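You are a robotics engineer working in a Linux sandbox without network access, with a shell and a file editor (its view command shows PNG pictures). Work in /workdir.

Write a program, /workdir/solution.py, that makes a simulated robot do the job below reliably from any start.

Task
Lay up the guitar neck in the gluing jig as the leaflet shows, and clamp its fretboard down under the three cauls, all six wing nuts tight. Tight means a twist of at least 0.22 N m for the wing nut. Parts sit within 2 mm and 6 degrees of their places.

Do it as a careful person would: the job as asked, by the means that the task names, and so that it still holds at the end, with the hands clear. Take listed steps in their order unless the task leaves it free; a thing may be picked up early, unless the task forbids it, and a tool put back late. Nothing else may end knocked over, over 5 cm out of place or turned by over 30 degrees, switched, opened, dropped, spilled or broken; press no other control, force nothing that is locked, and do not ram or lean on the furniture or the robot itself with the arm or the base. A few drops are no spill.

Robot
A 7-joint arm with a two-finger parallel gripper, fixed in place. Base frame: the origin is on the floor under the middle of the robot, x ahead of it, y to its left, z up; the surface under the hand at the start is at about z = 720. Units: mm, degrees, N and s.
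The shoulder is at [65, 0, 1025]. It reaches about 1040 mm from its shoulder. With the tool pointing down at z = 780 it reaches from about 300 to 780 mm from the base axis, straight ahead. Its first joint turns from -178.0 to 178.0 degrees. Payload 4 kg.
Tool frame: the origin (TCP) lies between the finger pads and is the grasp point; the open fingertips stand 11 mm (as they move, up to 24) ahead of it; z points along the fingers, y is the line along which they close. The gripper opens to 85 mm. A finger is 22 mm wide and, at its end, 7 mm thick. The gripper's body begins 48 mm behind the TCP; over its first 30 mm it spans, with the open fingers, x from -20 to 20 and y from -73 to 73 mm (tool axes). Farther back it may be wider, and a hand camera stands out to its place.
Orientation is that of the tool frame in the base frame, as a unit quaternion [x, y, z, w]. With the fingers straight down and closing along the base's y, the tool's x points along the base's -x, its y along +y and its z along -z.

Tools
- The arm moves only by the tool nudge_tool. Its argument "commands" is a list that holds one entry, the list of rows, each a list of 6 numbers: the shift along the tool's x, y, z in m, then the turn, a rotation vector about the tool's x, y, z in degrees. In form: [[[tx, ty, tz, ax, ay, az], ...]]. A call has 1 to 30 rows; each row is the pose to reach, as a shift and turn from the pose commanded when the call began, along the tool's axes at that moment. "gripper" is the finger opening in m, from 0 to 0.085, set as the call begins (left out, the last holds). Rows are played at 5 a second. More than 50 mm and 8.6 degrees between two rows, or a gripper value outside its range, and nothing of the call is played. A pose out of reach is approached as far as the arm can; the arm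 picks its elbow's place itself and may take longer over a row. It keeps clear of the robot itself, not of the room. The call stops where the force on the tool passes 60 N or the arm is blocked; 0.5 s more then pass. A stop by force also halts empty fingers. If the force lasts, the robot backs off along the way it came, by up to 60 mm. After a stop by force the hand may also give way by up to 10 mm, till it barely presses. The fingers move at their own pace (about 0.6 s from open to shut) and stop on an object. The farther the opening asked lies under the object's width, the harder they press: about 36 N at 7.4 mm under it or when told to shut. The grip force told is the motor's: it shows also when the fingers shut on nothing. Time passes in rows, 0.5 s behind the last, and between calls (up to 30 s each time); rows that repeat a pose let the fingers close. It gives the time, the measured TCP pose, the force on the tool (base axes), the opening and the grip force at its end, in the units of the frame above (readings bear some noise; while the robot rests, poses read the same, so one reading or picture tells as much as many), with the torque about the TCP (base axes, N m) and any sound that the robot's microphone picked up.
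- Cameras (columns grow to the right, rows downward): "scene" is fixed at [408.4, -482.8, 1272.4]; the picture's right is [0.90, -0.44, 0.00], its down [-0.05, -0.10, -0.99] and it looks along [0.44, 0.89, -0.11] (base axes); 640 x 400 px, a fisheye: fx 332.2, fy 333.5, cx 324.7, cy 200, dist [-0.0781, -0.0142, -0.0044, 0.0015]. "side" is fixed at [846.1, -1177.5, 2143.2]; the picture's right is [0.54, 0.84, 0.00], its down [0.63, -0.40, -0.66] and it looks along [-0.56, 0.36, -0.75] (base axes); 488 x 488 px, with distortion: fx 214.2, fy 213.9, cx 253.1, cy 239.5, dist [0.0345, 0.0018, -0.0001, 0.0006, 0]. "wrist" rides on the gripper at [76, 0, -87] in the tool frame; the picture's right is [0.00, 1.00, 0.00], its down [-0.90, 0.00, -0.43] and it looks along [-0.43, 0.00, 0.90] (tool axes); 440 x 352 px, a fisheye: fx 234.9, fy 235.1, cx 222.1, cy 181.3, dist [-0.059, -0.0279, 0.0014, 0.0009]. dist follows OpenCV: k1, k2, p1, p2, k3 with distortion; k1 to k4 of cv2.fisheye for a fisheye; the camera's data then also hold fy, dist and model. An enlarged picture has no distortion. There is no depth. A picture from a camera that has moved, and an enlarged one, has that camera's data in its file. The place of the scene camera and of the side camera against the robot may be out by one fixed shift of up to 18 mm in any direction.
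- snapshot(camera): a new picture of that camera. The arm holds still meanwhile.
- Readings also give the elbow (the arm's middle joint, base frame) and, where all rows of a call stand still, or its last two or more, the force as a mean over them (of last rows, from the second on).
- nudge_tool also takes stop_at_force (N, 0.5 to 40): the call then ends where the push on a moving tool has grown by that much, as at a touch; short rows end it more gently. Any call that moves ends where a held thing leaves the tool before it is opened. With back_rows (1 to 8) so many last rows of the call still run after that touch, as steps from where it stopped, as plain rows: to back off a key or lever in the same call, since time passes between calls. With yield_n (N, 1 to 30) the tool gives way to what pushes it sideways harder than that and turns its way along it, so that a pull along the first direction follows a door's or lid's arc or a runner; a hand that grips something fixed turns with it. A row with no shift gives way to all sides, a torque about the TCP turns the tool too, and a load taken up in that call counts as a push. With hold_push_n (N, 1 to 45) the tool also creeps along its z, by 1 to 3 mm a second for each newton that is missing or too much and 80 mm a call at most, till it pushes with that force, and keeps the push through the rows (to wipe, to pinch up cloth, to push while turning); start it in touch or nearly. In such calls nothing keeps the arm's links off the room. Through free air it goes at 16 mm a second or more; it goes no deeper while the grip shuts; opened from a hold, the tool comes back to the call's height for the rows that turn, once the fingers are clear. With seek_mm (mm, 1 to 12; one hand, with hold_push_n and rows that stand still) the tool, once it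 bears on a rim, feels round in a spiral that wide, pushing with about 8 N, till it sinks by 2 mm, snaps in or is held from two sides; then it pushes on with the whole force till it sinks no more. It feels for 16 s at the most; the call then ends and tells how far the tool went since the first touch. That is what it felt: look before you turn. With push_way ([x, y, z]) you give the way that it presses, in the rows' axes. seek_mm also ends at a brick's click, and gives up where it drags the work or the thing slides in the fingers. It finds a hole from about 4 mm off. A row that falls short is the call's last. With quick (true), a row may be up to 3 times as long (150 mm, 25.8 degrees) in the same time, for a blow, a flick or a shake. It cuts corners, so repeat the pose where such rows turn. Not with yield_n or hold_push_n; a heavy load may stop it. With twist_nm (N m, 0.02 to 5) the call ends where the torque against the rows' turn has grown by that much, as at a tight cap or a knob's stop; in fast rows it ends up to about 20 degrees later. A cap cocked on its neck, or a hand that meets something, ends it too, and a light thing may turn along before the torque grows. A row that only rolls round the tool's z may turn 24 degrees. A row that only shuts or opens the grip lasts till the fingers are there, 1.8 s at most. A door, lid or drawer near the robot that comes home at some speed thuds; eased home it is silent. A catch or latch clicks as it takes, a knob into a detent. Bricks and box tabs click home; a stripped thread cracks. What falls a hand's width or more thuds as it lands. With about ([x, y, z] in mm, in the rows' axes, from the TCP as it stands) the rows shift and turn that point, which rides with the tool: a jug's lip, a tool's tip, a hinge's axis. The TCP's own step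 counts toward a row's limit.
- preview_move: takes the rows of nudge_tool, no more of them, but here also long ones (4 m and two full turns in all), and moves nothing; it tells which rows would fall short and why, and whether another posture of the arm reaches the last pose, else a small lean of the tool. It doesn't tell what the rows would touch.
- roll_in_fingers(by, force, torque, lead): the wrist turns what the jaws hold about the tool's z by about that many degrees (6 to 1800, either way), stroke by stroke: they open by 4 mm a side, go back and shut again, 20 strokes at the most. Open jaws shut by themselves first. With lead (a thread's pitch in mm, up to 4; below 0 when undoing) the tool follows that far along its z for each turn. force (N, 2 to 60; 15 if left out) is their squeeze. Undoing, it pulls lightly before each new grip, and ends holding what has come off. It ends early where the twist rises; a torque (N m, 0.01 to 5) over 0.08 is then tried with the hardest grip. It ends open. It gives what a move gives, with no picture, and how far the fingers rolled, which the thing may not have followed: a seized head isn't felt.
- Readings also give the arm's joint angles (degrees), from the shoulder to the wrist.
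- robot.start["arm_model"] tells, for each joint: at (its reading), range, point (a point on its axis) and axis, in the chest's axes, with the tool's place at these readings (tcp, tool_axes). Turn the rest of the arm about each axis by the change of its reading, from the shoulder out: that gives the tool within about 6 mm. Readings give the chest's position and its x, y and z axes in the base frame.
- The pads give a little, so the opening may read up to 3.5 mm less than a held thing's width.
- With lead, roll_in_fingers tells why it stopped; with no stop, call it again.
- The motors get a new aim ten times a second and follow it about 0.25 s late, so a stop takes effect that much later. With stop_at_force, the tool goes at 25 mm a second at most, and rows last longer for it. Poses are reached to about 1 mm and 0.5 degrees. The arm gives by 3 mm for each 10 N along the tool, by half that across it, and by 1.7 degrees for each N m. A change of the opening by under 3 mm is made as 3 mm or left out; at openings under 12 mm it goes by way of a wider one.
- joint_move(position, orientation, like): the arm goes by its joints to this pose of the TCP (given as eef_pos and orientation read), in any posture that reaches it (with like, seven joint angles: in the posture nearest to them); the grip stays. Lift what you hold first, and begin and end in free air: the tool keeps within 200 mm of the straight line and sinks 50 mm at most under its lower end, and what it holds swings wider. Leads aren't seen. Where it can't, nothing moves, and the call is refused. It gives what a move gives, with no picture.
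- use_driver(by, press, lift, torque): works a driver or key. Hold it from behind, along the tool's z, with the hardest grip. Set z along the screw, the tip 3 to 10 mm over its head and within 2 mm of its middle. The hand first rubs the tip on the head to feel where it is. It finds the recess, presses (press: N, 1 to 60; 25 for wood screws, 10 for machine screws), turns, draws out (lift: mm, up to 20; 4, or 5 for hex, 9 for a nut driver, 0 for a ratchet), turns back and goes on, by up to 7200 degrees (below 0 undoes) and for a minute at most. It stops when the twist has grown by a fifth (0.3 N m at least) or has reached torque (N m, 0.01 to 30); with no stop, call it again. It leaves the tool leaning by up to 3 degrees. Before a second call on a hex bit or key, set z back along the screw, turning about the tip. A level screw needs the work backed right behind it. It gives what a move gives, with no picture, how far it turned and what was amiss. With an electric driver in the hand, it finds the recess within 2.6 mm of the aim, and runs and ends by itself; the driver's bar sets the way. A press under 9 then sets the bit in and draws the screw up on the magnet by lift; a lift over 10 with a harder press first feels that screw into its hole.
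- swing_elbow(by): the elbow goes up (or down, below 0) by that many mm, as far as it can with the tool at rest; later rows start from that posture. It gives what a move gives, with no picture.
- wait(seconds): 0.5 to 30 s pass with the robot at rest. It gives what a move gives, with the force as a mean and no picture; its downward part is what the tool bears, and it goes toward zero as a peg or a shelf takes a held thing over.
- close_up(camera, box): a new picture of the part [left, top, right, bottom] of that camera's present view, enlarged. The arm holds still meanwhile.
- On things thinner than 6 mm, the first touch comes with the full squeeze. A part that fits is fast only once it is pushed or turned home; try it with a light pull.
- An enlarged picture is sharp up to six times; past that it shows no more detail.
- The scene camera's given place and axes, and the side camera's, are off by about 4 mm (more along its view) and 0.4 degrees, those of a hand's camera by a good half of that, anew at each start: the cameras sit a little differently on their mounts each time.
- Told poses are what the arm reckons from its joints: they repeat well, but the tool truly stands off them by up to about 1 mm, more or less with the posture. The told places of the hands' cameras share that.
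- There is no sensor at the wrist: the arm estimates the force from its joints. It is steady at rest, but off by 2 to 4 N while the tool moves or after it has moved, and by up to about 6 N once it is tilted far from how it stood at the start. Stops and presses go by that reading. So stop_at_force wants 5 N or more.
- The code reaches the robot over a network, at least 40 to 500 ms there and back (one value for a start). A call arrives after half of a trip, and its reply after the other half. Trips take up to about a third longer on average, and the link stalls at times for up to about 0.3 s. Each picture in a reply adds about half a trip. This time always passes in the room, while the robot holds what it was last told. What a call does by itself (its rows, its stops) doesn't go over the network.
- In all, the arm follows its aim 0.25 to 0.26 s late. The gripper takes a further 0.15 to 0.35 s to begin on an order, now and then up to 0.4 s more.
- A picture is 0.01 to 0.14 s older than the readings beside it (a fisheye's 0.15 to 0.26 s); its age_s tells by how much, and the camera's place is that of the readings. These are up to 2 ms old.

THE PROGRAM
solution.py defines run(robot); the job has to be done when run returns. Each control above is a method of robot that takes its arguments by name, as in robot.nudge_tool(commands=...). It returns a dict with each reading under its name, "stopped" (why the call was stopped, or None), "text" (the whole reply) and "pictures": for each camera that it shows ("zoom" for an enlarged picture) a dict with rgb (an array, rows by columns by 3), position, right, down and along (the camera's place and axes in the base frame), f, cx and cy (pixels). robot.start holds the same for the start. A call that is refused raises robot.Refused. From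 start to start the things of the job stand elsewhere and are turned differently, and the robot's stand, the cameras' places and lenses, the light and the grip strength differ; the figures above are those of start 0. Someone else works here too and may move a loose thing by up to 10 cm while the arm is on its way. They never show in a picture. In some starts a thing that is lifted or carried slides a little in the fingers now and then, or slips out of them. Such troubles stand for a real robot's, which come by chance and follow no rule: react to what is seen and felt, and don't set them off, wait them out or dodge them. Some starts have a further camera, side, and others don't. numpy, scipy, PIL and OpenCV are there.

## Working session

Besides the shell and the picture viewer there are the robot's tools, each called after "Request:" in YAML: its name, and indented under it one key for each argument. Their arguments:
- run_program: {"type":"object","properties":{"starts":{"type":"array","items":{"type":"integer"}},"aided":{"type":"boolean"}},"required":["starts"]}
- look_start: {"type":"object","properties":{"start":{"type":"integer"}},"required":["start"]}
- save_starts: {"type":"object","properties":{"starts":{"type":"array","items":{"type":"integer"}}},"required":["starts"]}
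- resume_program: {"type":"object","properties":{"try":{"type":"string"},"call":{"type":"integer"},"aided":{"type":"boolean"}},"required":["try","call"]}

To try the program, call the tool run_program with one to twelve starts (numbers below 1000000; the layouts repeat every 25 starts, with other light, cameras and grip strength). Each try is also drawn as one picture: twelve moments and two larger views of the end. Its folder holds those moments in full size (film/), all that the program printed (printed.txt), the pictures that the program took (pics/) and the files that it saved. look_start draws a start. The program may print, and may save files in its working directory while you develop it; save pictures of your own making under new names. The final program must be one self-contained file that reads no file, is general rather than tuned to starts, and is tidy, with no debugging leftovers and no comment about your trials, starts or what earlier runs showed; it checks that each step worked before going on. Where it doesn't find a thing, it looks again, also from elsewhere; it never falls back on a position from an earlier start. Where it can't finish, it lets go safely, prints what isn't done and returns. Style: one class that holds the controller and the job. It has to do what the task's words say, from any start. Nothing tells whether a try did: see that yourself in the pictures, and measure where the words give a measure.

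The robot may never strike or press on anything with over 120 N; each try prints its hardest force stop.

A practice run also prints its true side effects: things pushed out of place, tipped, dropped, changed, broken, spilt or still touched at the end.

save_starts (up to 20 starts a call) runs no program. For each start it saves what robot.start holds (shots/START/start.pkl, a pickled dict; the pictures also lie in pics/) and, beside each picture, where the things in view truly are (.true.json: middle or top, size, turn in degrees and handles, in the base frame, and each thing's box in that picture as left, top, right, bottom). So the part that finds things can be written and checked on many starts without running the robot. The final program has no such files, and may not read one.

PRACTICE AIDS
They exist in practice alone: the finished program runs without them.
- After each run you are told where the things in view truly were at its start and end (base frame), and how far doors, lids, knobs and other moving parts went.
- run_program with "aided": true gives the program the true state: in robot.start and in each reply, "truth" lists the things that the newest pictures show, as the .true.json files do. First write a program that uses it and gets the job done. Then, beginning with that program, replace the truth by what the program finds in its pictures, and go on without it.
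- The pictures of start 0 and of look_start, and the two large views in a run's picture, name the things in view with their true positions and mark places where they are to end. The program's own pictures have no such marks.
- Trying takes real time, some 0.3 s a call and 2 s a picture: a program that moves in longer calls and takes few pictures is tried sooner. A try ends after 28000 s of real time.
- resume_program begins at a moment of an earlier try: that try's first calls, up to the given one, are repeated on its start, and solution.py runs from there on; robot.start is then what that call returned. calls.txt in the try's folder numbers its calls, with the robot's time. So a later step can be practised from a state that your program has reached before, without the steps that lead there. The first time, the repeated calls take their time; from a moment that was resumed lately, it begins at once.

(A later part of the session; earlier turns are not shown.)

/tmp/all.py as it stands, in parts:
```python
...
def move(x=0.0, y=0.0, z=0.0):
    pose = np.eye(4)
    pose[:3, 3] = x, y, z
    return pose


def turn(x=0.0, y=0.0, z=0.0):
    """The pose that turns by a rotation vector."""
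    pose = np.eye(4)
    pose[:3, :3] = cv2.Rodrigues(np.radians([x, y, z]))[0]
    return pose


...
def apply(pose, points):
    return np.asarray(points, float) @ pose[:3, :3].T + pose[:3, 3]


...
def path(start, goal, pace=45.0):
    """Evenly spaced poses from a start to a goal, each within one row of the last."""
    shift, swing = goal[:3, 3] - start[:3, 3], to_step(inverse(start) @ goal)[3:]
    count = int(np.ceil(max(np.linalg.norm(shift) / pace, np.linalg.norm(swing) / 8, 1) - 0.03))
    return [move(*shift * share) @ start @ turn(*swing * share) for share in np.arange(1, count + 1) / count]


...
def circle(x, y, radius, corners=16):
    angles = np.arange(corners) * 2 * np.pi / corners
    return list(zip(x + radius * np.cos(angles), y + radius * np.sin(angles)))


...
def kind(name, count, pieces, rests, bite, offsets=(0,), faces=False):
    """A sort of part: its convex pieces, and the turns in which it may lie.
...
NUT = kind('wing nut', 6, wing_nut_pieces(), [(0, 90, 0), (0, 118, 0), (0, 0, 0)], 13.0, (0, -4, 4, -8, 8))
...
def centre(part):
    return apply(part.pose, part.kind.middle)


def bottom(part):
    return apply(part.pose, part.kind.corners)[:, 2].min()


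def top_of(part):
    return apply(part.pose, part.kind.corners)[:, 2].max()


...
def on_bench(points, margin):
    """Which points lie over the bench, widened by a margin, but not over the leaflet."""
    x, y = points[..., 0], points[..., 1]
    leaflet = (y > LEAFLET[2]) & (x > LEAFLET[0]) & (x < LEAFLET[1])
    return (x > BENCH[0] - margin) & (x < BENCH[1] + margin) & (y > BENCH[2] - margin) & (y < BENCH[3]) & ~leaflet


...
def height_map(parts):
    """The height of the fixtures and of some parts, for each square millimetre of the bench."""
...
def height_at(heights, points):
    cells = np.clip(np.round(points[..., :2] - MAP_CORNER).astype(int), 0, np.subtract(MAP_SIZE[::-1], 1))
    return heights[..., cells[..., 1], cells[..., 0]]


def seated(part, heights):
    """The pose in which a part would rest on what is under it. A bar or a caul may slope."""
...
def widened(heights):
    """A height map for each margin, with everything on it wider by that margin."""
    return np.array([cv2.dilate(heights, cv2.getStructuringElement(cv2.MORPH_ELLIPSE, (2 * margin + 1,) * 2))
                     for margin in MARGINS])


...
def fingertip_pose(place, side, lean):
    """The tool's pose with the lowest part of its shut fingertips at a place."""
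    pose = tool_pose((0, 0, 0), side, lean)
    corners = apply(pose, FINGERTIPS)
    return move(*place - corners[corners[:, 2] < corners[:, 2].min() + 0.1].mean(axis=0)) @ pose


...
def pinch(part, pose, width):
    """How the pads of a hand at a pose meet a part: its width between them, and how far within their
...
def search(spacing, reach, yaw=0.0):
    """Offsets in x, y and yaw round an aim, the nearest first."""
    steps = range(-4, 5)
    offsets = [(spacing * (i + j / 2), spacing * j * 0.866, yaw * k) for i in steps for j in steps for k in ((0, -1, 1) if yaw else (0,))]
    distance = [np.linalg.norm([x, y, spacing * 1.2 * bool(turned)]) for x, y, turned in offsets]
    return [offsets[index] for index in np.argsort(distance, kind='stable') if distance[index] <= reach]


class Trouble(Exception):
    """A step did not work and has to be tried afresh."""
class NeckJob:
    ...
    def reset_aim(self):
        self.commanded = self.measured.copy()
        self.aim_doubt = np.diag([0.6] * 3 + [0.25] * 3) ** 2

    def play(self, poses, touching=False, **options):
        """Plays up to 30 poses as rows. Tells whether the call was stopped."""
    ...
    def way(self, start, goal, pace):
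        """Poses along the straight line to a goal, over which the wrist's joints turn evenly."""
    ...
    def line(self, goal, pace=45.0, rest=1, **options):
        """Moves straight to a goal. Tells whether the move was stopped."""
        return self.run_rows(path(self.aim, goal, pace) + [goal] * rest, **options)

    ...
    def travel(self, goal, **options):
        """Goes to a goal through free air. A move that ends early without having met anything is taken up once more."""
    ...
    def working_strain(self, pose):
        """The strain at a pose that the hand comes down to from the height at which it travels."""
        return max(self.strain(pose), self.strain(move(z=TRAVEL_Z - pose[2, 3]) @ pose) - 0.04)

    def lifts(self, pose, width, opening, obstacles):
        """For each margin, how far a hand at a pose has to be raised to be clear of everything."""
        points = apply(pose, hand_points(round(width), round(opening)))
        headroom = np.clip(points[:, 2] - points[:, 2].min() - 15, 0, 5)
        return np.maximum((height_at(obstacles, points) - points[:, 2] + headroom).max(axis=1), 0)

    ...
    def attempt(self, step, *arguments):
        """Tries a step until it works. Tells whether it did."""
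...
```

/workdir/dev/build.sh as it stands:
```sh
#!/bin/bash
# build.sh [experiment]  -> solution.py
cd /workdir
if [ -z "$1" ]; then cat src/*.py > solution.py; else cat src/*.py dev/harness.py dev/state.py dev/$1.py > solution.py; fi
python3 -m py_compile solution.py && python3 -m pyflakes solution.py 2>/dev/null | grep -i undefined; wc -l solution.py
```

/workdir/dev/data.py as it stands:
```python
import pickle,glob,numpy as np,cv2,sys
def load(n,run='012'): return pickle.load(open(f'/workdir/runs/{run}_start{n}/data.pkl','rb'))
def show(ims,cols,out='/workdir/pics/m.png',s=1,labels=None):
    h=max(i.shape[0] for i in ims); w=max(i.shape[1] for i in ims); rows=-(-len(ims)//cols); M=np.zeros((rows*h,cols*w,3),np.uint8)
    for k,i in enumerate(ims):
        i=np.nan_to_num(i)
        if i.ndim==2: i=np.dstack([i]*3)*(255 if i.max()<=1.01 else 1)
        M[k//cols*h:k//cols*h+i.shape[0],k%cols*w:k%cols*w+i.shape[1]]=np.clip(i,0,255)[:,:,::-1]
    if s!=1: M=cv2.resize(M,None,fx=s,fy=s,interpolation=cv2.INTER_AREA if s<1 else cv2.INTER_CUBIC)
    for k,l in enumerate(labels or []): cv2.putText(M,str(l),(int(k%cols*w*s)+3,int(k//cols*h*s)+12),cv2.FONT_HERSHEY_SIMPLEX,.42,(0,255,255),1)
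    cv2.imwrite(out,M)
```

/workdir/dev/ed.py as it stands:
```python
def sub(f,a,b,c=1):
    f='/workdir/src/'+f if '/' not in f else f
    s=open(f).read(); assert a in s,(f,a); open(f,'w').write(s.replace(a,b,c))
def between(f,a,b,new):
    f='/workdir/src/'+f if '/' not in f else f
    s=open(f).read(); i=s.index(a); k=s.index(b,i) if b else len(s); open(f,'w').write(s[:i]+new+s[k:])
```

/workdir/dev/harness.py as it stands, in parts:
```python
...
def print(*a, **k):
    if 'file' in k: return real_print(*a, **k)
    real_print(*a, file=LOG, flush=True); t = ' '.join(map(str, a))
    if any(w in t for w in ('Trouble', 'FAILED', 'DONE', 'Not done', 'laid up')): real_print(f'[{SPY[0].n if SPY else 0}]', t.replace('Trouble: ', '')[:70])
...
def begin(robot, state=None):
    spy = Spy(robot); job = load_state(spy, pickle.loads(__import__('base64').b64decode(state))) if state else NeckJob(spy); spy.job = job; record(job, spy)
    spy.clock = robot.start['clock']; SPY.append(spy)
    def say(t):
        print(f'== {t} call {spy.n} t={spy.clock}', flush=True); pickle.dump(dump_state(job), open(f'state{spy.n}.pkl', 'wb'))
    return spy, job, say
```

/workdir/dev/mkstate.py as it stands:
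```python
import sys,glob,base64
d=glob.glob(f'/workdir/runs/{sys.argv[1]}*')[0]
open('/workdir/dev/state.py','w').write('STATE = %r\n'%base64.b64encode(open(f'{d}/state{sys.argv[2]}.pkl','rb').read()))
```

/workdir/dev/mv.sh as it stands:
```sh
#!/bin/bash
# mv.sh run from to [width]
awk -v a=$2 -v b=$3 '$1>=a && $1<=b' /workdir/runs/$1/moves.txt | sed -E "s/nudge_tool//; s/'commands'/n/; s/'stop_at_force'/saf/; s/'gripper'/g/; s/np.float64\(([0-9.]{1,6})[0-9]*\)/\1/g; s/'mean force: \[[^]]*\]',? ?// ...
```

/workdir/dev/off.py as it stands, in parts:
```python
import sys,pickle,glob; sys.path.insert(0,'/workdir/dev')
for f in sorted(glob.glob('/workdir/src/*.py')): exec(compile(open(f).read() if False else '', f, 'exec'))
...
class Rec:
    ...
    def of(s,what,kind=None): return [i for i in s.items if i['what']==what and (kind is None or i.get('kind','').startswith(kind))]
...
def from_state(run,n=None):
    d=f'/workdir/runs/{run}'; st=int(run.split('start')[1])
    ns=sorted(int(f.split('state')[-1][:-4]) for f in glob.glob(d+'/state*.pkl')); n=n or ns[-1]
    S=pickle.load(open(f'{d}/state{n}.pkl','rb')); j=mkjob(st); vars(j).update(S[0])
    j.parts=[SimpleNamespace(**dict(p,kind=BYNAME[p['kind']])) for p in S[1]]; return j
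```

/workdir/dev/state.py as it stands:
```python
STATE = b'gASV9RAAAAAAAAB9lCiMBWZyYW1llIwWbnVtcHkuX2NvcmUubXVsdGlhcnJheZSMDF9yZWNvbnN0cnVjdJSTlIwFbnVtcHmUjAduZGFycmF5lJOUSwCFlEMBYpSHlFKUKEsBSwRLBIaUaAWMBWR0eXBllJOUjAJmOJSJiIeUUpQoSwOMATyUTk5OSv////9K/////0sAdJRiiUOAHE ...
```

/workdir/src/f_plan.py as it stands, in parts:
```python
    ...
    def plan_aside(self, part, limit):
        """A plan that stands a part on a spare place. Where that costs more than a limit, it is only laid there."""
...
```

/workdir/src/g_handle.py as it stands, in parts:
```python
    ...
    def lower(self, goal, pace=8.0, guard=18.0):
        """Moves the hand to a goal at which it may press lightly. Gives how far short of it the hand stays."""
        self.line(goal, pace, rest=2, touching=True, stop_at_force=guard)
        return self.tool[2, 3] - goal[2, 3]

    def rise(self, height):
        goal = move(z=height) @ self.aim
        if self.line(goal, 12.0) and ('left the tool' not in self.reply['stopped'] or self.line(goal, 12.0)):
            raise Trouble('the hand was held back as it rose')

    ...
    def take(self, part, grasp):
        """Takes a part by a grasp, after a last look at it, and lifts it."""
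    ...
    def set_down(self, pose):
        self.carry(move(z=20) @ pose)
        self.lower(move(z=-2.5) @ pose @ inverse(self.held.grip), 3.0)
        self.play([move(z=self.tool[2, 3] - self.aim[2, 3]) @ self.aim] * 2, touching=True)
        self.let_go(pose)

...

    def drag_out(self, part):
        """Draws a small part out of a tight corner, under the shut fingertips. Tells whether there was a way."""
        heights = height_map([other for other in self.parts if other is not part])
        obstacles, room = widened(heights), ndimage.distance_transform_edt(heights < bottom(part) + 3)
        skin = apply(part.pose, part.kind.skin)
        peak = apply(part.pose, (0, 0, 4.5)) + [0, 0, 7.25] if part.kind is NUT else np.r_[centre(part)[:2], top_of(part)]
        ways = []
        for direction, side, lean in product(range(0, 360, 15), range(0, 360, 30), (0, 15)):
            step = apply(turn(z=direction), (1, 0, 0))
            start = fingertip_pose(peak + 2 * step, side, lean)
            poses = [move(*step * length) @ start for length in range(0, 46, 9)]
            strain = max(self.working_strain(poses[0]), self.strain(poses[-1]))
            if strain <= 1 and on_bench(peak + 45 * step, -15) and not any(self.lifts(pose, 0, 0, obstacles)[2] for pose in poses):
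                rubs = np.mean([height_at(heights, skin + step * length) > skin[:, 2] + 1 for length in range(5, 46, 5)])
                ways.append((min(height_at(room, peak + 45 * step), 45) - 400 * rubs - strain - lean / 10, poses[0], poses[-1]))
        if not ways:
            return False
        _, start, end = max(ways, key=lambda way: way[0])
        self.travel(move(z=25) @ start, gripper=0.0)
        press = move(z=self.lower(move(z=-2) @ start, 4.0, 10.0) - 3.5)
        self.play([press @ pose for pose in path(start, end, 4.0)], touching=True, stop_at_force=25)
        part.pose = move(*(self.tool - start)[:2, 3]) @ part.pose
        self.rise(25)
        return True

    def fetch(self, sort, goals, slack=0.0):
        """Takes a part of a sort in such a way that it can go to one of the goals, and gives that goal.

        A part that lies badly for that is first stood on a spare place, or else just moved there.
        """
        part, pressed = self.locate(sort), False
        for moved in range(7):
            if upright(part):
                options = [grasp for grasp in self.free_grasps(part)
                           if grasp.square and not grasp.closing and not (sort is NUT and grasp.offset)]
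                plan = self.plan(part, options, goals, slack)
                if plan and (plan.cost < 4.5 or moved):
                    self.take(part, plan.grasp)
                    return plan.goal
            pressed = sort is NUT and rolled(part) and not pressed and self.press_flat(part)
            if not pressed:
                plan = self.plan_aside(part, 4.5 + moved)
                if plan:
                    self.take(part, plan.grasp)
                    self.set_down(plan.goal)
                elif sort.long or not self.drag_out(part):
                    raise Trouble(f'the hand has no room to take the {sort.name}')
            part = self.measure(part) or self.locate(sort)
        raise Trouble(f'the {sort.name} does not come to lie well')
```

```bash
cd /workdir/dev; cat > /tmp/e.py <<'EOF'
import sys; sys.path.insert(0,'/workdir/dev')
from ed import *
sub('g_handle.py','''        for direction, side, lean in product(range(0, 360, 15), range(0, 360, 30), (0, 15)):
            step = apply(turn(z=direction), (1, 0, 0))
            start = fingertip_pose(peak + 2 * step, side, lean)
            poses = [move(*step * length) @ start for length in range(0, 46, 9)]
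            strain = max(self.working_strain(poses[0]), self.strain(poses[-1]))
            if strain <= 1 and on_bench(peak + 45 * step, -15) and not any(self.lifts(pose, 0, 0, obstacles)[2] for pose in poses):
                rubs = np.mean([height_at(heights, skin + step * length) > skin[:, 2] + 1 for length in range(5, 46, 5)])
                ways.append((min(height_at(room, peak + 45 * step), 45) - 400 * rubs - strain - lean / 10, poses[0], poses[-1]))
''','''        for (x, y, _), side, lean in product(search(2.5, 5), range(0, 360, 15), (0, 15)):
            start = fingertip_pose(peak + [x, y, 0], side, lean)
            if (strain := self.working_strain(start)) > 1 or self.lifts(start, 0, 0, obstacles)[2]:
                continue
            for step in np.c_[circle(0, 0, 45, 24), np.zeros(24)]:
                if on_bench(peak + step, -45):
                    rubs = np.mean([height_at(heights, skin + step * share) > skin[:, 2] + 1 for share in (0.1, 0.4, 0.7, 1)])
                    gain = min(height_at(room, peak + step), 45) - 400 * rubs - strain - lean / 10 - np.hypot(x, y)
                    ways.append((gain, start, move(*step) @ start))
''')
EOF
python3 /tmp/e.py; grep -n "ways" ../src/g_handle.py; ls /workdir/runs | tail -30; ./mv.sh 036_start51 650 700 220 | head -50
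```

```text
65:        sideways = abs(self.aim[2, 1]) > 0.5
66:        self.set_fingers(min(self.gap + (4 if sideways else 12), 85))
68:        if sideways:
97:        ways = []
106:                    ways.append((gain, start, move(*step) @ start))
107:        if not ways:
109:        _, start, end = max(ways, key=lambda way: way[0])
026_start9
027_start25
027_start26
027_start27
027_start28
027_start29
027_start30
027_start31
027_start32
027_start33
027_start34
027_start35
027_start36
031_start25
032_start25
033_start25
034_start25
035_start25
036_start50
036_start51
036_start52
036_start53
036_start54
036_start55
036_start56
036_start57
036_start58
036_start59
036_start60
036_start61
650 1825.4  {n: 11,'twist_nm': 0.35} p [169.6,46.4,92.7] F [0.1,-0.2,-1.0] T [-0.1,-0.21,-0.16] gap 18.9 0.0 [41,72,48,31,-46,84,-122]
651 1831.2  {n: 18,g: 0.019} p [169.6,46.2,92.7] F [0.7,-0.9,1.1] T [0.11,-0.05,-0.01] gap 18.9 0.1 [24,73,-36,29,35,82,69]
652 1834.3  {n: 8,'twist_nm': 0.35} p [169.2,46.3,92.6] F [0.3,-0.1,-0.1] T [-0.09,-0.06,-0.02] gap 19.2 0.9 [40,72,44,31,-42,84,-47]
653 1835.6  {n: 2} p [169.6,46.2,92.5] F [-0.4,-0.8,-0.8] T [0.17,-0.17,-0.1] gap 18.9 0.0 [40,72,43,30,-41,83,-39]
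654 1837.2  {n: 4} p [169.6,46.6,117.8] F [-0.6,0.3,-1.0] T [0.07,-0.25,-0.17] gap 18.9 0.0 [39,71,43,28,-40,86,-40]
655 1841.2  {n: 14,g: 0.085} p [-179.7,-137.9,98.6] F [-0.7,-0.4,-0.5] T [-0.04,-0.29,-0.1] gap 85.1 0.1 [80,41,25,97,-28,38,24]
657 1845.3  {n: 13,g: 0.085} p [-90.3,-102.0,68.4] F [0.4,0.0,-1.3] T [0.15,-0.18,-0.01] gap 85.1 0.0 [37,49,-5,89,-32,44,108]
659 1867.7  {n: 11,g: 0.0189} p [-210.9,-79.8,71.5] F [0.2,0.1,0.7] T [-0.04,-0.16,-0.1] gap 18.2 0.0 [76,55,12,68,1,59,84]
661 1871.0  {n: 8,saf: 18.0} p [-211.2,-78.8,39.8] F [-0.4,-1.4,6.0] T [0.13,-0.3,0.14] gap 18.2 0.0 [75,58,11,69,1,55,83]
662 1872.3  {n: 2} p [-211.3,-79.8,39.6] F [-0.4,0.0,0.4] T [0.09,-0.33,0.02] gap 18.2 0.2 [75,58,11,68,1,55,83]
663 1873.7  {n: 1,g: 0.0} p [-211.1,-79.8,39.5] F [0.1,-0.4,0.2] T [0.11,-0.14,0.0] gap 0.0 24.2 [75,58,11,68,1,55,83]
664 1875.0  {n: 1,g: 0.01} p [-211.1,-79.7,39.7] F [0.4,-0.3,0.4] T [0.08,-0.11,0.01] gap 9.9 0.1 [75,58,11,68,1,55,83]
665 1876.9  {n: 5} p [-211.4,-79.2,79.9] F [1.1,-0.1,-0.8] T [-0.02,0.02,-0.33] gap 9.9 0.1 [75,55,10,67,2,60,84]
666 1881.6  {n: 19,g: 0.085} p [290.6,-70.1,241.2] F [0.4,0.2,0.9] T [-0.17,0.02,-0.07] gap 85.1 0.0 [28,45,29,58,-28,73,43]
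668 1885.0  {n: 10,g: 0.085} p [9.7,-69.6,242.1] F [0.1,-1.5,-0.1] T [0.34,-0.28,0.0] gap 84.8 0.0 [62,36,33,78,-23,62,18]
670 1888.2  {n: 9,g: 0.085} p [-249.7,-69.5,241.3] F [-0.4,-0.3,0.1] T [0.06,-0.31,0.05] gap 84.8 0.0 [86,43,33,64,-21,69,-11]
672 1891.6  {n: 9,g: 0.085} p [-497.0,-39.8,228.8] F [-0.1,-1.2,-0.5] T [0.31,-0.23,-0.04] gap 85.1 0.1 [96,56,29,42,-20,61,-10]
674 1894.8  {n: 8,g: 0.085} p [-509.2,-260.0,242.0] F [0.4,0.7,0.0] T [-0.11,0.0,-0.11] gap 84.8 0.0 [112,46,25,56,-11,74,-48]
676 1898.7  {n: 9,g: 0.085} p [-249.1,-260.3,241.5] F [0.2,-0.2,-0.3] T [0.14,-0.19,0.04] gap 85.1 0.2 [86,20,7,100,4,52,-38]
678 1901.9  {n: 9,g: 0.085} p [10.8,-218.6,248.5] F [-0.1,0.0,0.5] T [-0.1,-0.22,-0.11] gap 85.1 0.0 [52,21,12,96,-5,64,7]
680 1905.4  {n: 10,g: 0.085} p [290.5,-260.4,241.7] F [0.1,-1.1,-1.2] T [0.28,-0.21,-0.1] gap 85.1 0.1 [16,23,17,95,-17,56,53]
682 1913.9  {n: 15,g: 0.085} p [-179.0,-140.4,97.1] F [0.3,0.3,0.7] T [-0.06,-0.1,-0.09] gap 84.8 0.1 [69,39,8,97,-9,34,9]
684 1917.9  {n: 13,g: 0.085} p [-87.9,-104.1,67.1] F [1.8,-0.1,0.9] T [0.03,0.28,0.12] gap 85.1 0.0 [26,52,-24,90,-11,39,92]
686 1941.7  {n: 20,g: 0.0457} p [-200.3,-87.0,69.8] F [-0.5,0.1,1.1] T [-0.11,-0.22,-0.03] gap 46.1 0.1 [74,54,19,72,-18,57,-35]
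688 1944.9  {n: 8,saf: 18.0} p [-200.4,-87.7,34.8] F [0.5,-0.3,2.1] T [-0.1,0.01,0.06] gap 46.1 0.1 [74,57,18,73,-19,53,-35]
689 1946.2  {n: 2} p [-200.4,-87.6,35.0] F [0.6,-0.3,1.8] T [-0.11,0.02,0.06] gap 46.1 0.0 [74,57,18,73,-19,53,-35]
690 1948.1  {n: 1,g: 0.0} p [-200.5,-86.5,38.5] F [1.3,-0.5,4.6] T [0.14,-0.09,0.03] gap 0.0 20.0 [74,56,18,73,-19,53,-35]
691 1950.0  {n: 1,g: 0.01} p [-200.4,-86.8,38.5] F [0.4,-0.1,0.0] T [0.07,-0.03,0.01] gap 9.9 0.0 [74,56,18,73,-19,53,-35]
692 1951.8  {n: 5} p [-201.1,-87.5,75.5] F [-0.4,-0.5,-0.9] T [0.03,-0.12,-0.2] gap 9.9 0.1 [74,53,19,72,-18,58,-36]
693 1956.0  {n: 16,g: 0.085} p [290.5,-69.8,241.4] F [-0.2,-0.8,-0.1] T [0.1,-0.16,-0.19] gap 85.1 0.1 [20,44,10,57,-13,71,35]
695 1959.4  {n: 10,g: 0.085} p [10.4,-69.9,241.6] F [1.2,-1.0,1.0] T [0.35,-0.17,0.0] gap 85.1 0.1 [50,33,11,78,-8,60,8]
697 1962.6  {n: 9,g: 0.085} p [-249.8,-70.5,241.3] F [0.1,-0.7,-0.3] T [0.1,-0.19,-0.12] gap 85.1 0.1 [76,41,13,64,-5,67,-20]
699 1965.8  {n: 9,g: 0.085} p [-496.7,-39.4,229.6] F [0.7,-0.8,0.2] T [0.17,-0.12,0.0] gap 85.1 0.0 [90,55,9,41,0,60,-18]
```

```bash
cd /workdir/dev; cat > /tmp/e.py <<'EOF'
import sys; sys.path.insert(0,'/workdir/dev')
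from ed import *
between('g_handle.py','    def drag_out(self, part):','    def fetch(self',
'''    def plan_drag(self, part):
        """The poses at which the shut fingertips begin and end drawing a part into the open; None if there is no way."""
        heights = height_map([other for other in self.parts if other is not part])
        obstacles, room = widened(heights), ndimage.distance_transform_edt(heights < bottom(part) + 3)
        skin = apply(part.pose, part.kind.skin)
        peak = apply(part.pose, (0, 0, 4.5)) + [0, 0, 7.25] if part.kind is NUT else np.r_[centre(part)[:2], top_of(part)]

        def hindrance(step):
            rubs = np.mean([height_at(heights, skin + step * share) > skin[:, 2] + 1 for share in np.linspace(0.1, 1, 9)])
            return 400 * rubs - min(height_at(room, peak + step), 45)

        steps = sorted((step for step in np.c_[circle(0, 0, 45, 24), np.zeros(24)] if on_bench(peak + step, -45)), key=hindrance)
        starts = [fingertip_pose(peak + offset, side, lean)
                  for offset, lean, side in product(search(2.5, 5), (0, 15), range(0, 360, 15))]
        starts = [pose for pose in starts if not self.lifts(pose, 0, 0, obstacles)[2] and self.working_strain(pose) <= 1]
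        for step, start in product(steps[:5], starts):
            poses = path(start, move(*step) @ start, 9.0)
            if self.strain(poses[-1]) <= 1 and not any(self.lifts(pose, 0, 0, obstacles)[2] for pose in poses):
                return start, poses[-1]
        return None

    def drag_out(self, part):
        """Draws a small part out of a tight corner, under the shut fingertips. Tells whether there was a way."""
        plan = None if part.kind.long else self.plan_drag(part)
        if not plan:
            return False
        start, end = plan
        self.travel(move(z=25) @ start, gripper=0.0)
        press = move(z=self.lower(move(z=-2) @ start, 4.0, 10.0) - 3.5)
        self.play([press @ pose for pose in path(start, end, 4.0)], touching=True, stop_at_force=25)
        part.pose = move(*(self.tool - start)[:2, 3]) @ part.pose
        self.rise(25)
        return True

    def clear_out(self, part, limit):
        """Brings a part that lies badly to where it lies better."""
        plan = self.plan_aside(part, limit)
        if (not plan or plan.grasp.cost > 5) and self.drag_out(part):
            return
        if not plan:
            raise Trouble(f'the hand has no room to take the {part.kind.name}')
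        self.take(part, plan.grasp)
        self.set_down(plan.goal)

''')
sub('g_handle.py','''                plan = self.plan_aside(part, 4.5 + moved)
                if plan:
                    self.take(part, plan.grasp)
                    self.set_down(plan.goal)
                elif sort.long or not self.drag_out(part):
                    raise Trouble(f'the hand has no room to take the {sort.name}')
''','''                self.clear_out(part, 4.5 + moved)
''')
s=open('/workdir/src/g_handle.py').read(); i=s.index('    def plan_drag'); k=s.index('    def drag_out')
blk=s[i:k]; open('/workdir/src/g_handle.py','w').write(s[:i]+s[k:]); open('/workdir/src/f_plan.py','a').write(blk)
EOF
python3 /tmp/e.py; tail -30 ../src/f_plan.py | head -12
cat > t41.py <<'EOF'
from off import *
import time
for run,call,st in (('036_start51',658,654),('036_start51',747,654),('036_start51',800,654),('036_start59',615,610),('036_start53',466,461)):
    R=Rec(run); s=[s for s in R.of('settle') if s['call']==call][0]; j=from_state(run,st)
    p=SimpleNamespace(kind=NUT,pose=s['result'],placed=False); j.parts=[q for q in j.parts if np.linalg.norm(centre(q)-centre(p))>14]+[p]
    p.pose=seated(p,cv2.erode(height_map([]),np.ones((5,5)))); t=time.time()
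    pl=j.plan_aside(p,4.5); print(run,call,centre(p),pl and (round(pl.cost,1),round(pl.grasp.cost,1),pl.grasp.closing, pinch(p,pl.grasp.pose,pl.grasp.width)),round(time.time()-t))
    t=time.time(); d=j.plan_drag(p)
    print('  ',d and (d[0][:3,3],d[0][:3,2],d[1][:3,3]),round(time.time()-t))
EOF
python3 t41.py
```

```text
    def spare_places(self, part, rest):
        """Poses, in a given rest, on free bench that the arm reaches with ease."""
        heights, poses = self.obstacles(part)[0], []
        for x, y, yaw in product((-75, -125, -25), (-170, -130, -190), range(0, 360, 30)):
            pose = resting(part.kind, rest, x, y, yaw, 0)
            if height_at(heights, apply(pose, part.kind.skin * [1.3, 1.3, 1])).max() == 0:
                poses.append(pose)
        return poses

    def plan_drag(self, part):
        """The poses at which the shut fingertips begin and end drawing a part into the open; None if there is no way."""
        heights = height_map([other for other in self.parts if other is not part])
036_start51 658 [-200.63  -81.84    8.05] (np.float64(10.2), np.float64(9.2), 120, (np.float64(12.967235234955915), np.float64(2.7576899266441615))) 17
   (array([-199.62,  -76.44,   39.16]), array([ 0., -0., -1.]), array([-167.8 , -108.26,   39.16])) 1
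036_start51 747 [-205.25  -75.92    7.22] None 14
   (array([-201.23,  -70.61,   40.78]), array([ 0.22,  0.13, -0.97]), array([-169.42, -102.43,   40.78])) 1
036_start51 800 [-207.6   -71.99    7.17] None 13
   (array([-204.7 ,  -67.09,   40.61]), array([ 0.13,  0.22, -0.97]), array([-172.88,  -98.91,   40.61])) 0
036_start59 615 [-381.45 -218.      8.23] (np.float64(3.2), np.float64(2.9), 0, (np.float64(37.74988534142053), np.float64(2.2549847778916217))) 14
   (array([-382.68, -222.57,   42.47]), array([ 0., -0., -1.]), array([-394.33, -179.11,   42.47])) 1
036_start53 466 [-400.11 -239.06    9.15] (np.float64(4.4), np.float64(3.5), 0, (np.float64(37.58061148508097), np.float64(3.374104871621771))) 2
   (array([-396.02, -235.38,   40.61]), array([ 0., -0., -1.]), array([-396.02, -190.38,   40.61])) 1
```

```bash
cd /workdir/dev; cat > exp_h.py <<'EOF'
def run(robot):
    spy, job, say = begin(robot, STATE); job.reset_aim()
    try:
        print('DONE', job.attempt(job.fit_nut, (170, -47))); say('nut')
    except Exception: traceback.print_exc(file=__import__('sys').stdout)
EOF
python3 mkstate.py 036_start51 654; ./build.sh exp_h
```

```text
1783 solution.py
```

Request:
resume_program:
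  try: "036_start51"
  call: 654
  aided: true

```text
start 51: the program ran to its end; ended at 2320 s after 153 calls; force stops 0; side effects: none; picture: runs/037_start51/film.png
truly, at the start (base frame, mm): truss rod middle [352.0, 394.0, 733.0], turned -45.0 degrees; carbon strip middle [376.0, 418.0, 733.0], turned -45.0 degrees; carbon strip middle [400.0, 442.0, 733.0], turned -45.0 degrees; slotted fretboard middle [312.0, 354.0, 731.0], turned -45.0 degrees; bone nut middle [545.0, 199.0, 726.0], turned 89.0 degrees; cork-faced caul middle [667.0, 92.0, 729.0], turned -44.0 degrees; cork-faced caul middle [575.0, 142.0, 729.0], turned 141.0 degrees; cork-faced caul middle [632.0, 126.0, 729.0], turned -49.0 degrees; wing nut middle [86.0, 553.0, 728.0], turned -146.0 degrees; wing nut middle [321.0, 541.0, 728.0], turned -57.0 degrees; wing nut middle [211.0, 802.0, 727.0], turned 9.0 degrees; wing nut middle [82.0, 715.0, 727.0], turned -61.0 degrees; wing nut middle [134.0, 627.0, 729.0], turned -20.0 degrees; wing nut middle [154.0, 716.0, 727.0], turned 176.0 degrees
truly, at the end (base frame, mm): truss rod middle [518.0, 459.0, 755.0], turned -45.0 degrees; carbon strip middle [517.0, 440.0, 755.0], turned -45.0 degrees; carbon strip middle [537.0, 460.0, 755.0], turned -45.0 degrees; slotted fretboard middle [526.0, 451.0, 763.0], turned -45.0 degrees; bone nut middle [362.0, 615.0, 763.0], turned 135.0 degrees; cork-faced caul middle [520.0, 456.0, 775.0], turned -45.0 degrees; cork-faced caul middle [641.0, 337.0, 775.0], turned 135.0 degrees; cork-faced caul middle [401.0, 578.0, 775.0], turned -45.0 degrees; wing nut middle [434.0, 610.0, 795.0], turned -47.0 degrees; wing nut middle [607.0, 303.0, 795.0], turned 84.0 degrees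; wing nut middle [674.0, 370.0, 795.0], turned -173.0 degrees; wing nut middle [554.0, 490.0, 795.0], turned 148.0 degrees; wing nut middle [487.0, 423.0, 795.0], turned 44.0 degrees; wing nut middle [367.0, 544.0, 795.0], turned 134.0 degrees; leaflet middle [529.0, 727.0, 853.0], turned -49.0 degrees
truly, parts that move: tool box lid turns from 0 (shut) to 105 (open) degrees: -0 at the start, -0 to -0 on the way, -0 at the end
[22] the wing nut is no longer where it was.
[47] the fingers did not get down beside the wing nut.
[153] DONE True
```

```bash
cd /workdir/dev; grep -v "^$" ../runs/037_start51/log.txt | head -40; ./mv.sh 037_start51 1 75 170 | grep -v "g: 0.085"
```

```text
  [4] settle wing nut at [-200.4  -81.7    8.1] tilt 87 share 0.96 score 0.94
  [12] settle wing nut at [-169.1 -113.     7.1] tilt 90 share 0.00 score 0.00
  [12] settle wing nut at [-197.2  -85.8    7.9] tilt 105 share 0.96 score 0.93
  [20] settle wing nut at [-165.3 -118.1    7.1] tilt 90 share 0.00 score 0.00
  [20] settle wing nut at [-197.4  -85.3    5.5] tilt 111 share 0.92 score 0.93
Trouble: the wing nut is no longer where it was.
  [44] settle wing nut at [-197.4  -86.1    8.1] tilt 89 share 0.99 score 0.94
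Trouble: the fingers did not get down beside the wing nut.
  [69] settle wing nut at [-197.3  -86.1    7.5] tilt 91 share 0.99 score 0.95
  [84] settle wing nut at [ -70.  -168.1    7.2] tilt 91 share 1.00 score 0.95
  [91] settle wing nut at [ -72.7 -166.2    6.8] tilt 120 share 0.98 score 0.96
  [108] settle wing nut at [-130.1 -130.5    6.9] tilt 64 share 0.26 score 0.28
  [108] settle wing nut at [-135.4 -130.2    8.8] tilt 2 share 0.94 score 0.79
   nut height 66.7 reckoned 66.6 lean 0 
DONE True
== nut call 153 t=2320.1
5 1869.0  {n: 22,g: 0.0} p [-199.1,-75.9,63.2] F [0.2,0.1,0.8] T [0.0,-0.33,-0.02] gap 0.0 21.5 [82,59,38,70,-36,63,-41]
6 1871.7  {n: 9,saf: 10.0} p [-199.1,-75.9,38.7] F [-0.3,-0.6,5.2] T [-0.26,-0.09,0.05] gap 0.0 21.7 [81,61,37,70,-37,61,-40]
7 1874.9  {n: 12,saf: 25} p [-168.1,-107.6,37.5] F [1.5,0.4,0.9] T [0.05,0.25,-0.1] gap 0.0 21.7 [81,57,36,81,-37,54,-35]
8 1876.6  {n: 4} p [-167.2,-107.8,62.7] F [0.9,-0.2,-1.9] T [0.0,0.02,-0.36] gap 0.0 21.1 [82,55,38,81,-37,57,-36]
13 1906.7  {n: 22,g: 0.0} p [-194.8,-80.7,66.7] F [-0.4,-0.4,-1.4] T [0.05,-0.21,-0.06] gap 0.0 24.4 [80,57,35,71,-33,62,-42]
14 1909.4  {n: 9,saf: 10.0} p [-195.7,-80.8,39.7] F [0.6,0.5,1.0] T [-0.16,0.01,0.01] gap 0.0 24.2 [80,60,35,72,-35,59,-41]
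15 1912.6  {n: 12,saf: 25} p [-163.9,-112.9,37.9] F [0.4,1.1,-0.6] T [-0.21,0.15,-0.06] gap 0.0 24.2 [80,56,34,82,-35,53,-36]
16 1914.3  {n: 4} p [-164.1,-112.5,63.7] F [0.4,-0.1,-1.6] T [-0.04,-0.07,-0.25] gap 0.0 24.1 [80,53,35,82,-34,56,-37]
21 1942.0  {n: 11,g: 0.0202} p [-206.9,-83.1,56.9] F [-0.9,0.2,0.3] T [-0.1,-0.26,-0.02] gap 19.8 0.1 [64,55,0,70,0,55,87]
23 1943.9  {n: 1,g: 0.0298} p [-206.8,-83.1,57.3] F [-1.1,0.1,0.3] T [-0.08,-0.29,-0.02] gap 30.1 0.1 [64,55,0,71,0,55,86]
24 1945.7  {n: 5} p [-206.8,-83.4,97.8] F [0.4,1.3,-1.9] T [-0.07,-0.18,-0.13] gap 30.1 0.0 [64,51,-1,69,1,59,86]
45 2006.3  {n: 14,g: 0.0248} p [-206.2,-84.3,60.9] F [-0.5,-0.4,1.6] T [0.09,-0.18,-0.07] gap 25.3 0.0 [73,64,1,53,15,76,48]
47 2009.6  {n: 8,saf: 18.0} p [-207.3,-82.3,36.6] F [-1.6,-6.3,17.5] T [0.32,-0.62,-0.04] gap 25.6 0.0 [74,65,2,54,16,73,46]
48 2011.5  {n: 1,g: 0.0356} p [-207.3,-83.7,36.0] F [-2.1,-2.5,0.9] T [0.27,-0.09,-0.23] gap 35.2 0.1 [74,65,2,55,16,72,46]
49 2013.4  {n: 5} p [-207.9,-84.1,66.8] F [1.2,-0.4,-0.4] T [0.14,0.06,-0.52] gap 35.2 0.1 [73,63,1,53,16,77,48]
70 2073.6  {n: 14,g: 0.0250} p [-206.9,-84.4,59.6] F [-0.3,-0.3,0.7] T [0.0,-0.2,0.03] gap 25.0 0.1 [73,64,0,53,16,76,47]
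72 2076.9  {n: 8,saf: 18.0} p [-208.8,-85.4,26.2] F [-2.2,-3.0,4.6] T [0.13,-0.03,0.01] gap 24.0 0.1 [73,66,0,54,17,73,46]
73 2078.2  {n: 2} p [-208.9,-85.8,26.2] F [-2.2,-3.4,3.3] T [0.13,-0.02,0.01] gap 24.3 0.1 [73,66,0,54,17,73,46]
74 2079.6  {n: 1,g: 0.0} p [-208.2,-84.2,26.9] F [-0.2,-0.3,0.3] T [-0.15,-0.15,-0.17] gap 14.4 29.8 [73,66,0,54,17,73,46]
75 2081.3  {n: 4} p [-207.9,-84.5,51.9] F [0.2,-0.5,-1.9] T [0.02,-0.14,-0.31] gap 14.4 29.9 [73,64,0,54,17,75,47]
```

```bash
cd /workdir/dev; cat > /tmp/e.py <<'EOF'
import sys; sys.path.insert(0,'/workdir/dev')
from ed import *
between('f_plan.py','    def plan_drag(self, part):',None,
'''    def plan_push(self, part):
        """The poses between which the shut fingertips push a part into the open; None if there is no way."""
        heights = height_map([other for other in self.parts if other is not part])
        others, everything = widened(heights), self.obstacles(None)
        room = ndimage.distance_transform_edt(heights < bottom(part) + 3)
        skin, middle = apply(part.pose, part.kind.skin), np.r_[centre(part)[:2], bottom(part) + 2]

        def hindrance(step):
            rubs = np.mean([height_at(heights, skin + step * share) > skin[:, 2] + 1 for share in np.linspace(0.1, 1, 9)])
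            return 40 * rubs - min(height_at(room, middle + step), 45) / 10

        steps = [step for step in np.c_[circle(0, 0, 45, 24), np.zeros(24)] if on_bench(middle + step, -45)]
        plans = []
        for step, side, lean in product(sorted(steps, key=hindrance)[:8], range(0, 360, 30), (0, 15)):
            poses = [fingertip_pose(middle + step * share, side, lean) for share in np.arange(6, -13, -1) / 10]
            lifts = np.maximum.accumulate([self.lifts(pose, 0, 0, others)[2] for pose in poses])
            for pose, lift in zip(poses[8:], lifts[8:]):
                start, over, end = (move(z=lift) @ stop for stop in (pose, poses[6], poses[0]))
                if not self.lifts(start, 0, 0, everything)[2]:
                    purchase, strain = self.lifts(over, 0, 0, everything)[3], max(map(self.working_strain, (start, end)))
                    if purchase > 3 and strain <= 1:
                        plans.append((hindrance(step) + 15 / purchase + strain, start, end))
                    break
        return min(plans, key=lambda plan: plan[0])[1:] if plans else None

''')
between('g_handle.py','    def drag_out(self, part):','    def fetch(self',
'''    def clear_out(self, part, limit):
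        """Brings a part that lies badly to where it lies better. Where it is hard to take, it is pushed into the open."""
        plan = self.plan_aside(part, limit)
        push = not part.kind.long and (not plan or plan.grasp.cost > 5) and self.plan_push(part)
        if push:
            start, end = push
            self.travel(move(z=25) @ start, gripper=0.0)
            if self.lower(start, 4.0, 10.0) < 1.5 and not self.line(end, 4.0, touching=True, stop_at_force=15):
                part.pose = move(*0.6 * (end - start)[:3, 3]) @ part.pose
            self.rise(25)
        elif plan:
            self.take(part, plan.grasp)
            self.set_down(plan.goal)
        else:
            raise Trouble(f'the hand has no room to take the {part.kind.name}')

''')
EOF
python3 /tmp/e.py; sed -i 's/plan_drag/plan_push/; s/    pl=j.plan_aside.*$/    print(run,call,centre(p))/' t41.py; python3 t41.py; ./build.sh exp_h
```

```text
036_start51 658 [-200.63  -81.84    8.05]
   (array([-226.2 ,  -72.11,   33.53]), array([-0.13, -0.22, -0.97]), array([-179.43,  -99.11,   33.53])) 2
036_start51 747 [-205.25  -75.92    7.22]
   None 2
036_start51 800 [-207.6   -71.99    7.17]
   None 2
036_start59 615 [-381.45 -218.      8.23]
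   (array([-377.07, -250.6 ,   30.06]), array([-0.22, -0.13, -0.97]), array([-392.22, -194.1 ,   30.06])) 2
036_start53 466 [-400.11 -239.06    9.15]
   (array([-408.54, -258.63,   30.13]), array([-0.22, -0.13, -0.97]), array([-396.89, -215.16,   30.13])) 2
1780 solution.py
```

```bash
cd /workdir/dev; cat > /tmp/e.py <<'EOF'
import sys; sys.path.insert(0,'/workdir/dev')
from ed import *
sub('f_plan.py','product(sorted(steps, key=hindrance)[:8], range(0, 360, 30), (0, 15))','product(steps, range(0, 360, 30), (0, 15))')
EOF
python3 /tmp/e.py; python3 t41.py; ./build.sh exp_h
```

```text
036_start51 658 [-200.63  -81.84    8.05]
   (array([-226.2 ,  -72.11,   33.53]), array([-0.13, -0.22, -0.97]), array([-179.43,  -99.11,   33.53])) 6
036_start51 747 [-205.25  -75.92    7.22]
   None 6
036_start51 800 [-207.6   -71.99    7.17]
   None 6
036_start59 615 [-381.45 -218.      8.23]
   (array([-377.07, -250.6 ,   30.06]), array([-0.22, -0.13, -0.97]), array([-392.22, -194.1 ,   30.06])) 5
036_start53 466 [-400.11 -239.06    9.15]
   (array([-408.54, -258.63,   30.13]), array([-0.22, -0.13, -0.97]), array([-396.89, -215.16,   30.13])) 4
1780 solution.py
```

Request:
resume_program:
  try: "036_start51"
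  call: 654
  aided: true

```text
start 51: the program ran to its end; ended at 2086 s after 72 calls; force stops 0; side effects: none; picture: runs/038_start51/film.png
truly, at the start (base frame, mm): truss rod middle [352.0, 394.0, 733.0], turned -45.0 degrees; carbon strip middle [376.0, 418.0, 733.0], turned -45.0 degrees; carbon strip middle [400.0, 442.0, 733.0], turned -45.0 degrees; slotted fretboard middle [312.0, 354.0, 731.0], turned -45.0 degrees; bone nut middle [545.0, 199.0, 726.0], turned 89.0 degrees; cork-faced caul middle [667.0, 92.0, 729.0], turned -44.0 degrees; cork-faced caul middle [575.0, 142.0, 729.0], turned 141.0 degrees; cork-faced caul middle [632.0, 126.0, 729.0], turned -49.0 degrees; wing nut middle [86.0, 553.0, 728.0], turned -146.0 degrees; wing nut middle [321.0, 541.0, 728.0], turned -57.0 degrees; wing nut middle [211.0, 802.0, 727.0], turned 9.0 degrees; wing nut middle [82.0, 715.0, 727.0], turned -61.0 degrees; wing nut middle [134.0, 627.0, 729.0], turned -20.0 degrees; wing nut middle [154.0, 716.0, 727.0], turned 176.0 degrees
truly, at the end (base frame, mm): slotted fretboard middle [526.0, 451.0, 763.0], turned -45.0 degrees; bone nut middle [362.0, 615.0, 763.0], turned 135.0 degrees; cork-faced caul middle [520.0, 456.0, 775.0], turned -45.0 degrees; cork-faced caul middle [641.0, 337.0, 775.0], turned 135.0 degrees; cork-faced caul middle [401.0, 578.0, 775.0], turned -45.0 degrees; wing nut middle [434.0, 610.0, 795.0], turned -47.0 degrees; wing nut middle [607.0, 303.0, 795.0], turned -140.0 degrees; wing nut middle [674.0, 370.0, 795.0], turned -173.0 degrees; wing nut middle [554.0, 490.0, 795.0], turned 148.0 degrees; wing nut middle [487.0, 423.0, 795.0], turned 44.0 degrees; wing nut middle [367.0,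 544.0, 795.0], turned 134.0 degrees; leaflet middle [529.0, 727.0, 853.0], turned -49.0 degrees
[72] DONE True
```

```bash
cd /workdir/dev; grep -v "^$" ../runs/038_start51/log.txt | head -40; ./mv.sh 038_start51 1 16 170 | grep -v "g: 0.085"
cat > /tmp/t.py <<'EOF'
import sys; sys.path.insert(0,'/workdir/dev')
from off import *
run,call,st='036_start51',747,654
R=Rec(run); s=[s for s in R.of('settle') if s['call']==call][0]; j=from_state(run,st)
p=SimpleNamespace(kind=NUT,pose=s['result'],placed=False); j.parts=[q for q in j.parts if np.linalg.norm(centre(q)-centre(p))>14]+[p]
p.pose=seated(p,cv2.erode(height_map([]),np.ones((5,5)))); print(p.pose, bottom(p), top_of(p))
others=j.obstacles(p); ev=j.obstacles(None); m=np.r_[centre(p)[:2],bottom(p)+2]
for side in range(0,360,30):
  for lean in (0,15):
    poses=[fingertip_pose(m+np.array([45,0,0])*sh,side,lean) for sh in np.arange(6,-13,-1)/10]
    print(side,lean,round(j.working_strain(poses[6]),2),np.array([j.lifts(q,0,0,others)[2] for q in poses]).round().astype(int), np.array([j.lifts(q,0,0,ev)[2] for q in poses[6:]]).round().astype(int))
EOF
python3 /tmp/t.py
```

```text
  [5] settle wing nut at [-200.7  -81.8    7.8] tilt 86 share 0.98 score 0.94
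  [13] settle wing nut at [-167.1  -96.6    7.7] tilt 125 share 0.11 score 0.18
  [13] settle wing nut at [-160.4  -95.7    6.3] tilt 120 share 0.95 score 0.95
  [28] settle wing nut at [ -28.6 -170.7    8.2] tilt 65 share 0.23 score 0.28
  [28] settle wing nut at [ -34.1 -170.9   10.1] tilt 1 share 0.96 score 0.81
   nut height 66.8 reckoned 66.9 lean 0 
DONE True
== nut call 72 t=2086.2
2 1842.7  {n: 3} p [-180.0,-137.9,98.3] F [-0.5,-0.5,-1.1] T [0.18,-0.26,-0.26] gap 85.1 0.0 [80,41,25,97,-28,38,24]
6 1873.3  {n: 15,g: 0.0} p [-226.8,-71.5,58.1] F [1.8,0.2,0.2] T [-0.01,0.11,0.01] gap 0.0 21.0 [58,66,-9,48,-3,77,134]
7 1876.0  {n: 9,saf: 10.0} p [-226.3,-71.6,33.3] F [1.1,-0.3,1.6] T [0.03,-0.02,0.1] gap 0.0 21.5 [58,68,-9,48,-3,75,134]
8 1879.8  {n: 15,saf: 15} p [-179.7,-98.6,34.2] F [-0.5,0.7,-0.6] T [-0.16,0.25,-0.09] gap 0.0 21.7 [54,62,-8,61,-3,68,138]
9 1881.5  {n: 4} p [-180.5,-99.1,59.0] F [1.9,0.1,-2.0] T [-0.06,0.27,-0.24] gap 0.0 21.6 [54,60,-9,61,-3,70,137]
14 1895.7  {n: 10,g: 0.0517} p [-150.9,-102.1,57.6] F [0.9,-1.3,1.0] T [0.13,-0.23,-0.06] gap 52.5 0.0 [20,55,-36,109,-78,7,140]
16 1899.0  {n: 8,saf: 18.0} p [-151.0,-102.8,23.2] F [1.1,-0.6,0.1] T [0.17,-0.18,0.25] gap 52.5 0.0 [12,66,-48,108,-69,-6,140]
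[[   0.3     0.92   -0.27 -202.55]
 [  -0.07   -0.26   -0.96  -66.29]
 [  -0.95    0.3    -0.02    7.37]
 [   0.      0.      0.      1.  ]] -0.057566472882985664 14.593395290874431
0 0 0.17 [51 51 51 51 51 45 45 33  6  6  6  6  6  6  6  6  0  0  0] [45 33 13 13 13  6  6  6  6  6  0  0  0]
0 15 0.41 [51 50 49 48 47 41 40  0  3  6  6  6  6  6  4  3  1  1  0] [40 13 13 11  9  9  7  6  4  3  1  1  0]
30 0 0.14 [51 51 51 51 33  0  0  6  6  6  6  6  6  6  0  0  0  0  0] [13 13 13 13 13  6  6  6  0  0  0  0  0]
30 15 0.05 [58 58 58 58 58 11 11 11 11 11 11 11 11 11 11 11 11 11 11] [13 13 12 11 11 11 11 11 11 11 11 11 11]
60 0 0.14 [48 44 26 14 14 14 14 14 14 14 14 14 14 14 14 14 14 14 14] [14 14 14 14 14 14 14 14 14 14 14 14 14]
60 15 0.37 [66 59 58 58 57 11 11 11 11 11 11 11 11 11 11 11 11 11 11] [13 13 12 11 11 11 11 11 11 11 11 11 11]
90 0 0.14 [38 38 38 38 38 38 32 26 20  6  6  6  6  6  6  0  0  0  0] [32 26 20 13  6  6  6  6  6  0  0  0  0]
90 15 0.74 [66 59 59 48 42 33 27 21 10 10 10 10 10 10 10 10 10 10 10] [27 21 13 12 10 10 10 10 10 10 10 10 10]
120 0 0.14 [51 48 47 45 45 45 45 45 15 15 14 14 14 14 14 14 14 14 14] [45 45 15 15 14 14 14 14 14 14 14 14 14]
120 15 0.8 [59 56 43 46 46 40 40 34 11 11 11 11 11 11 11 11 11 11 11] [40 34 13 13 11 11 11 11 11 11 11 11 11]
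150 0 0.14 [51 51 51 51 45 45 39 26 15 15  6  6  6  6  6  0  0  0  0] [39 26 15 15 13  6  6  6  6  0  0  0  0]
150 15 0.51 [52 48 48 48 44 43 38 29 18 12 11 11 11 11 11 11 11 11 11] [38 29 18 12 11 11 11 11 11 11 11 11 11]
180 0 0.14 [51 51 51 51 51 45 45 33  6  6  6  6  6  6  6  6  0  0  0] [45 33 13 13 13  6  6  6  6  6  0  0  0]
180 15 0.06 [53 52 53 53 53 48 48 43 32 20  6  6  6  0  0  0  0  0  0] [48 43 32 20  6  6  6  0  0  0  0  0  0]
210 0 0.14 [51 51 51 51 33  0  0  6  6  6  6  6  6  6  0  0  0  0  0] [13 13 13 13 13  6  6  6  0  0  0  0  0]
210 15 0.28 [54 54 54 48 43 32 10  4  4  6  6  6  6  6  0  0  0  0  0] [13 13 10  6  6  6  6  6  0  0  0  0  0]
240 0 0.52 [48 44 26 14 14 14 14 14 14 14 14 14 14 14 14 14 14 14 14] [14 14 14 14 14 14 14 14 14 14 14 14 14]
240 15 0.68 [43 37 32 26 20 12  7  4  4  4  6  6  6  6  6  0  0  0  0] [13 13  7  5  6  6  6  6  6  0  0  0  0]
270 0 1.04 [38 38 38 38 38 38 32 26 20  6  6  6  6  6  6  0  0  0  0] [32 26 20 13  6  6  6  6  6  0  0  0  0]
270 15 1.1 [32 32 29 29 29 29 29 29 26 20 20  5  5  5  4  0  0  0  0] [29 29 26 20 20  5  5  5  4  0  0  0  0]
300 0 1.21 [51 48 47 45 45 45 45 45 15 15 14 14 14 14 14 14 14 14 14] [45 45 15 15 14 14 14 14 14 14 14 14 14]
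300 15 1.24 [48 49 49 48 48 48 48 42 16 16  6  6  4  4  4  3  1  0  0] [48 42 16 16  6  6  4  4  4  3  1  0  0]
330 0 0.69 [51 51 51 51 45 45 39 26 15 15  6  6  6  6  6  0  0  0  0] [39 26 15 15 13  6  6  6  6  0  0  0  0]
330 15 0.82 [54 54 54 54 47 45 32 21 10  6  6  6  6  4  4  3  1  0  0] [32 21 13 12 11  6  6  4  4  3  1  0  0]
```

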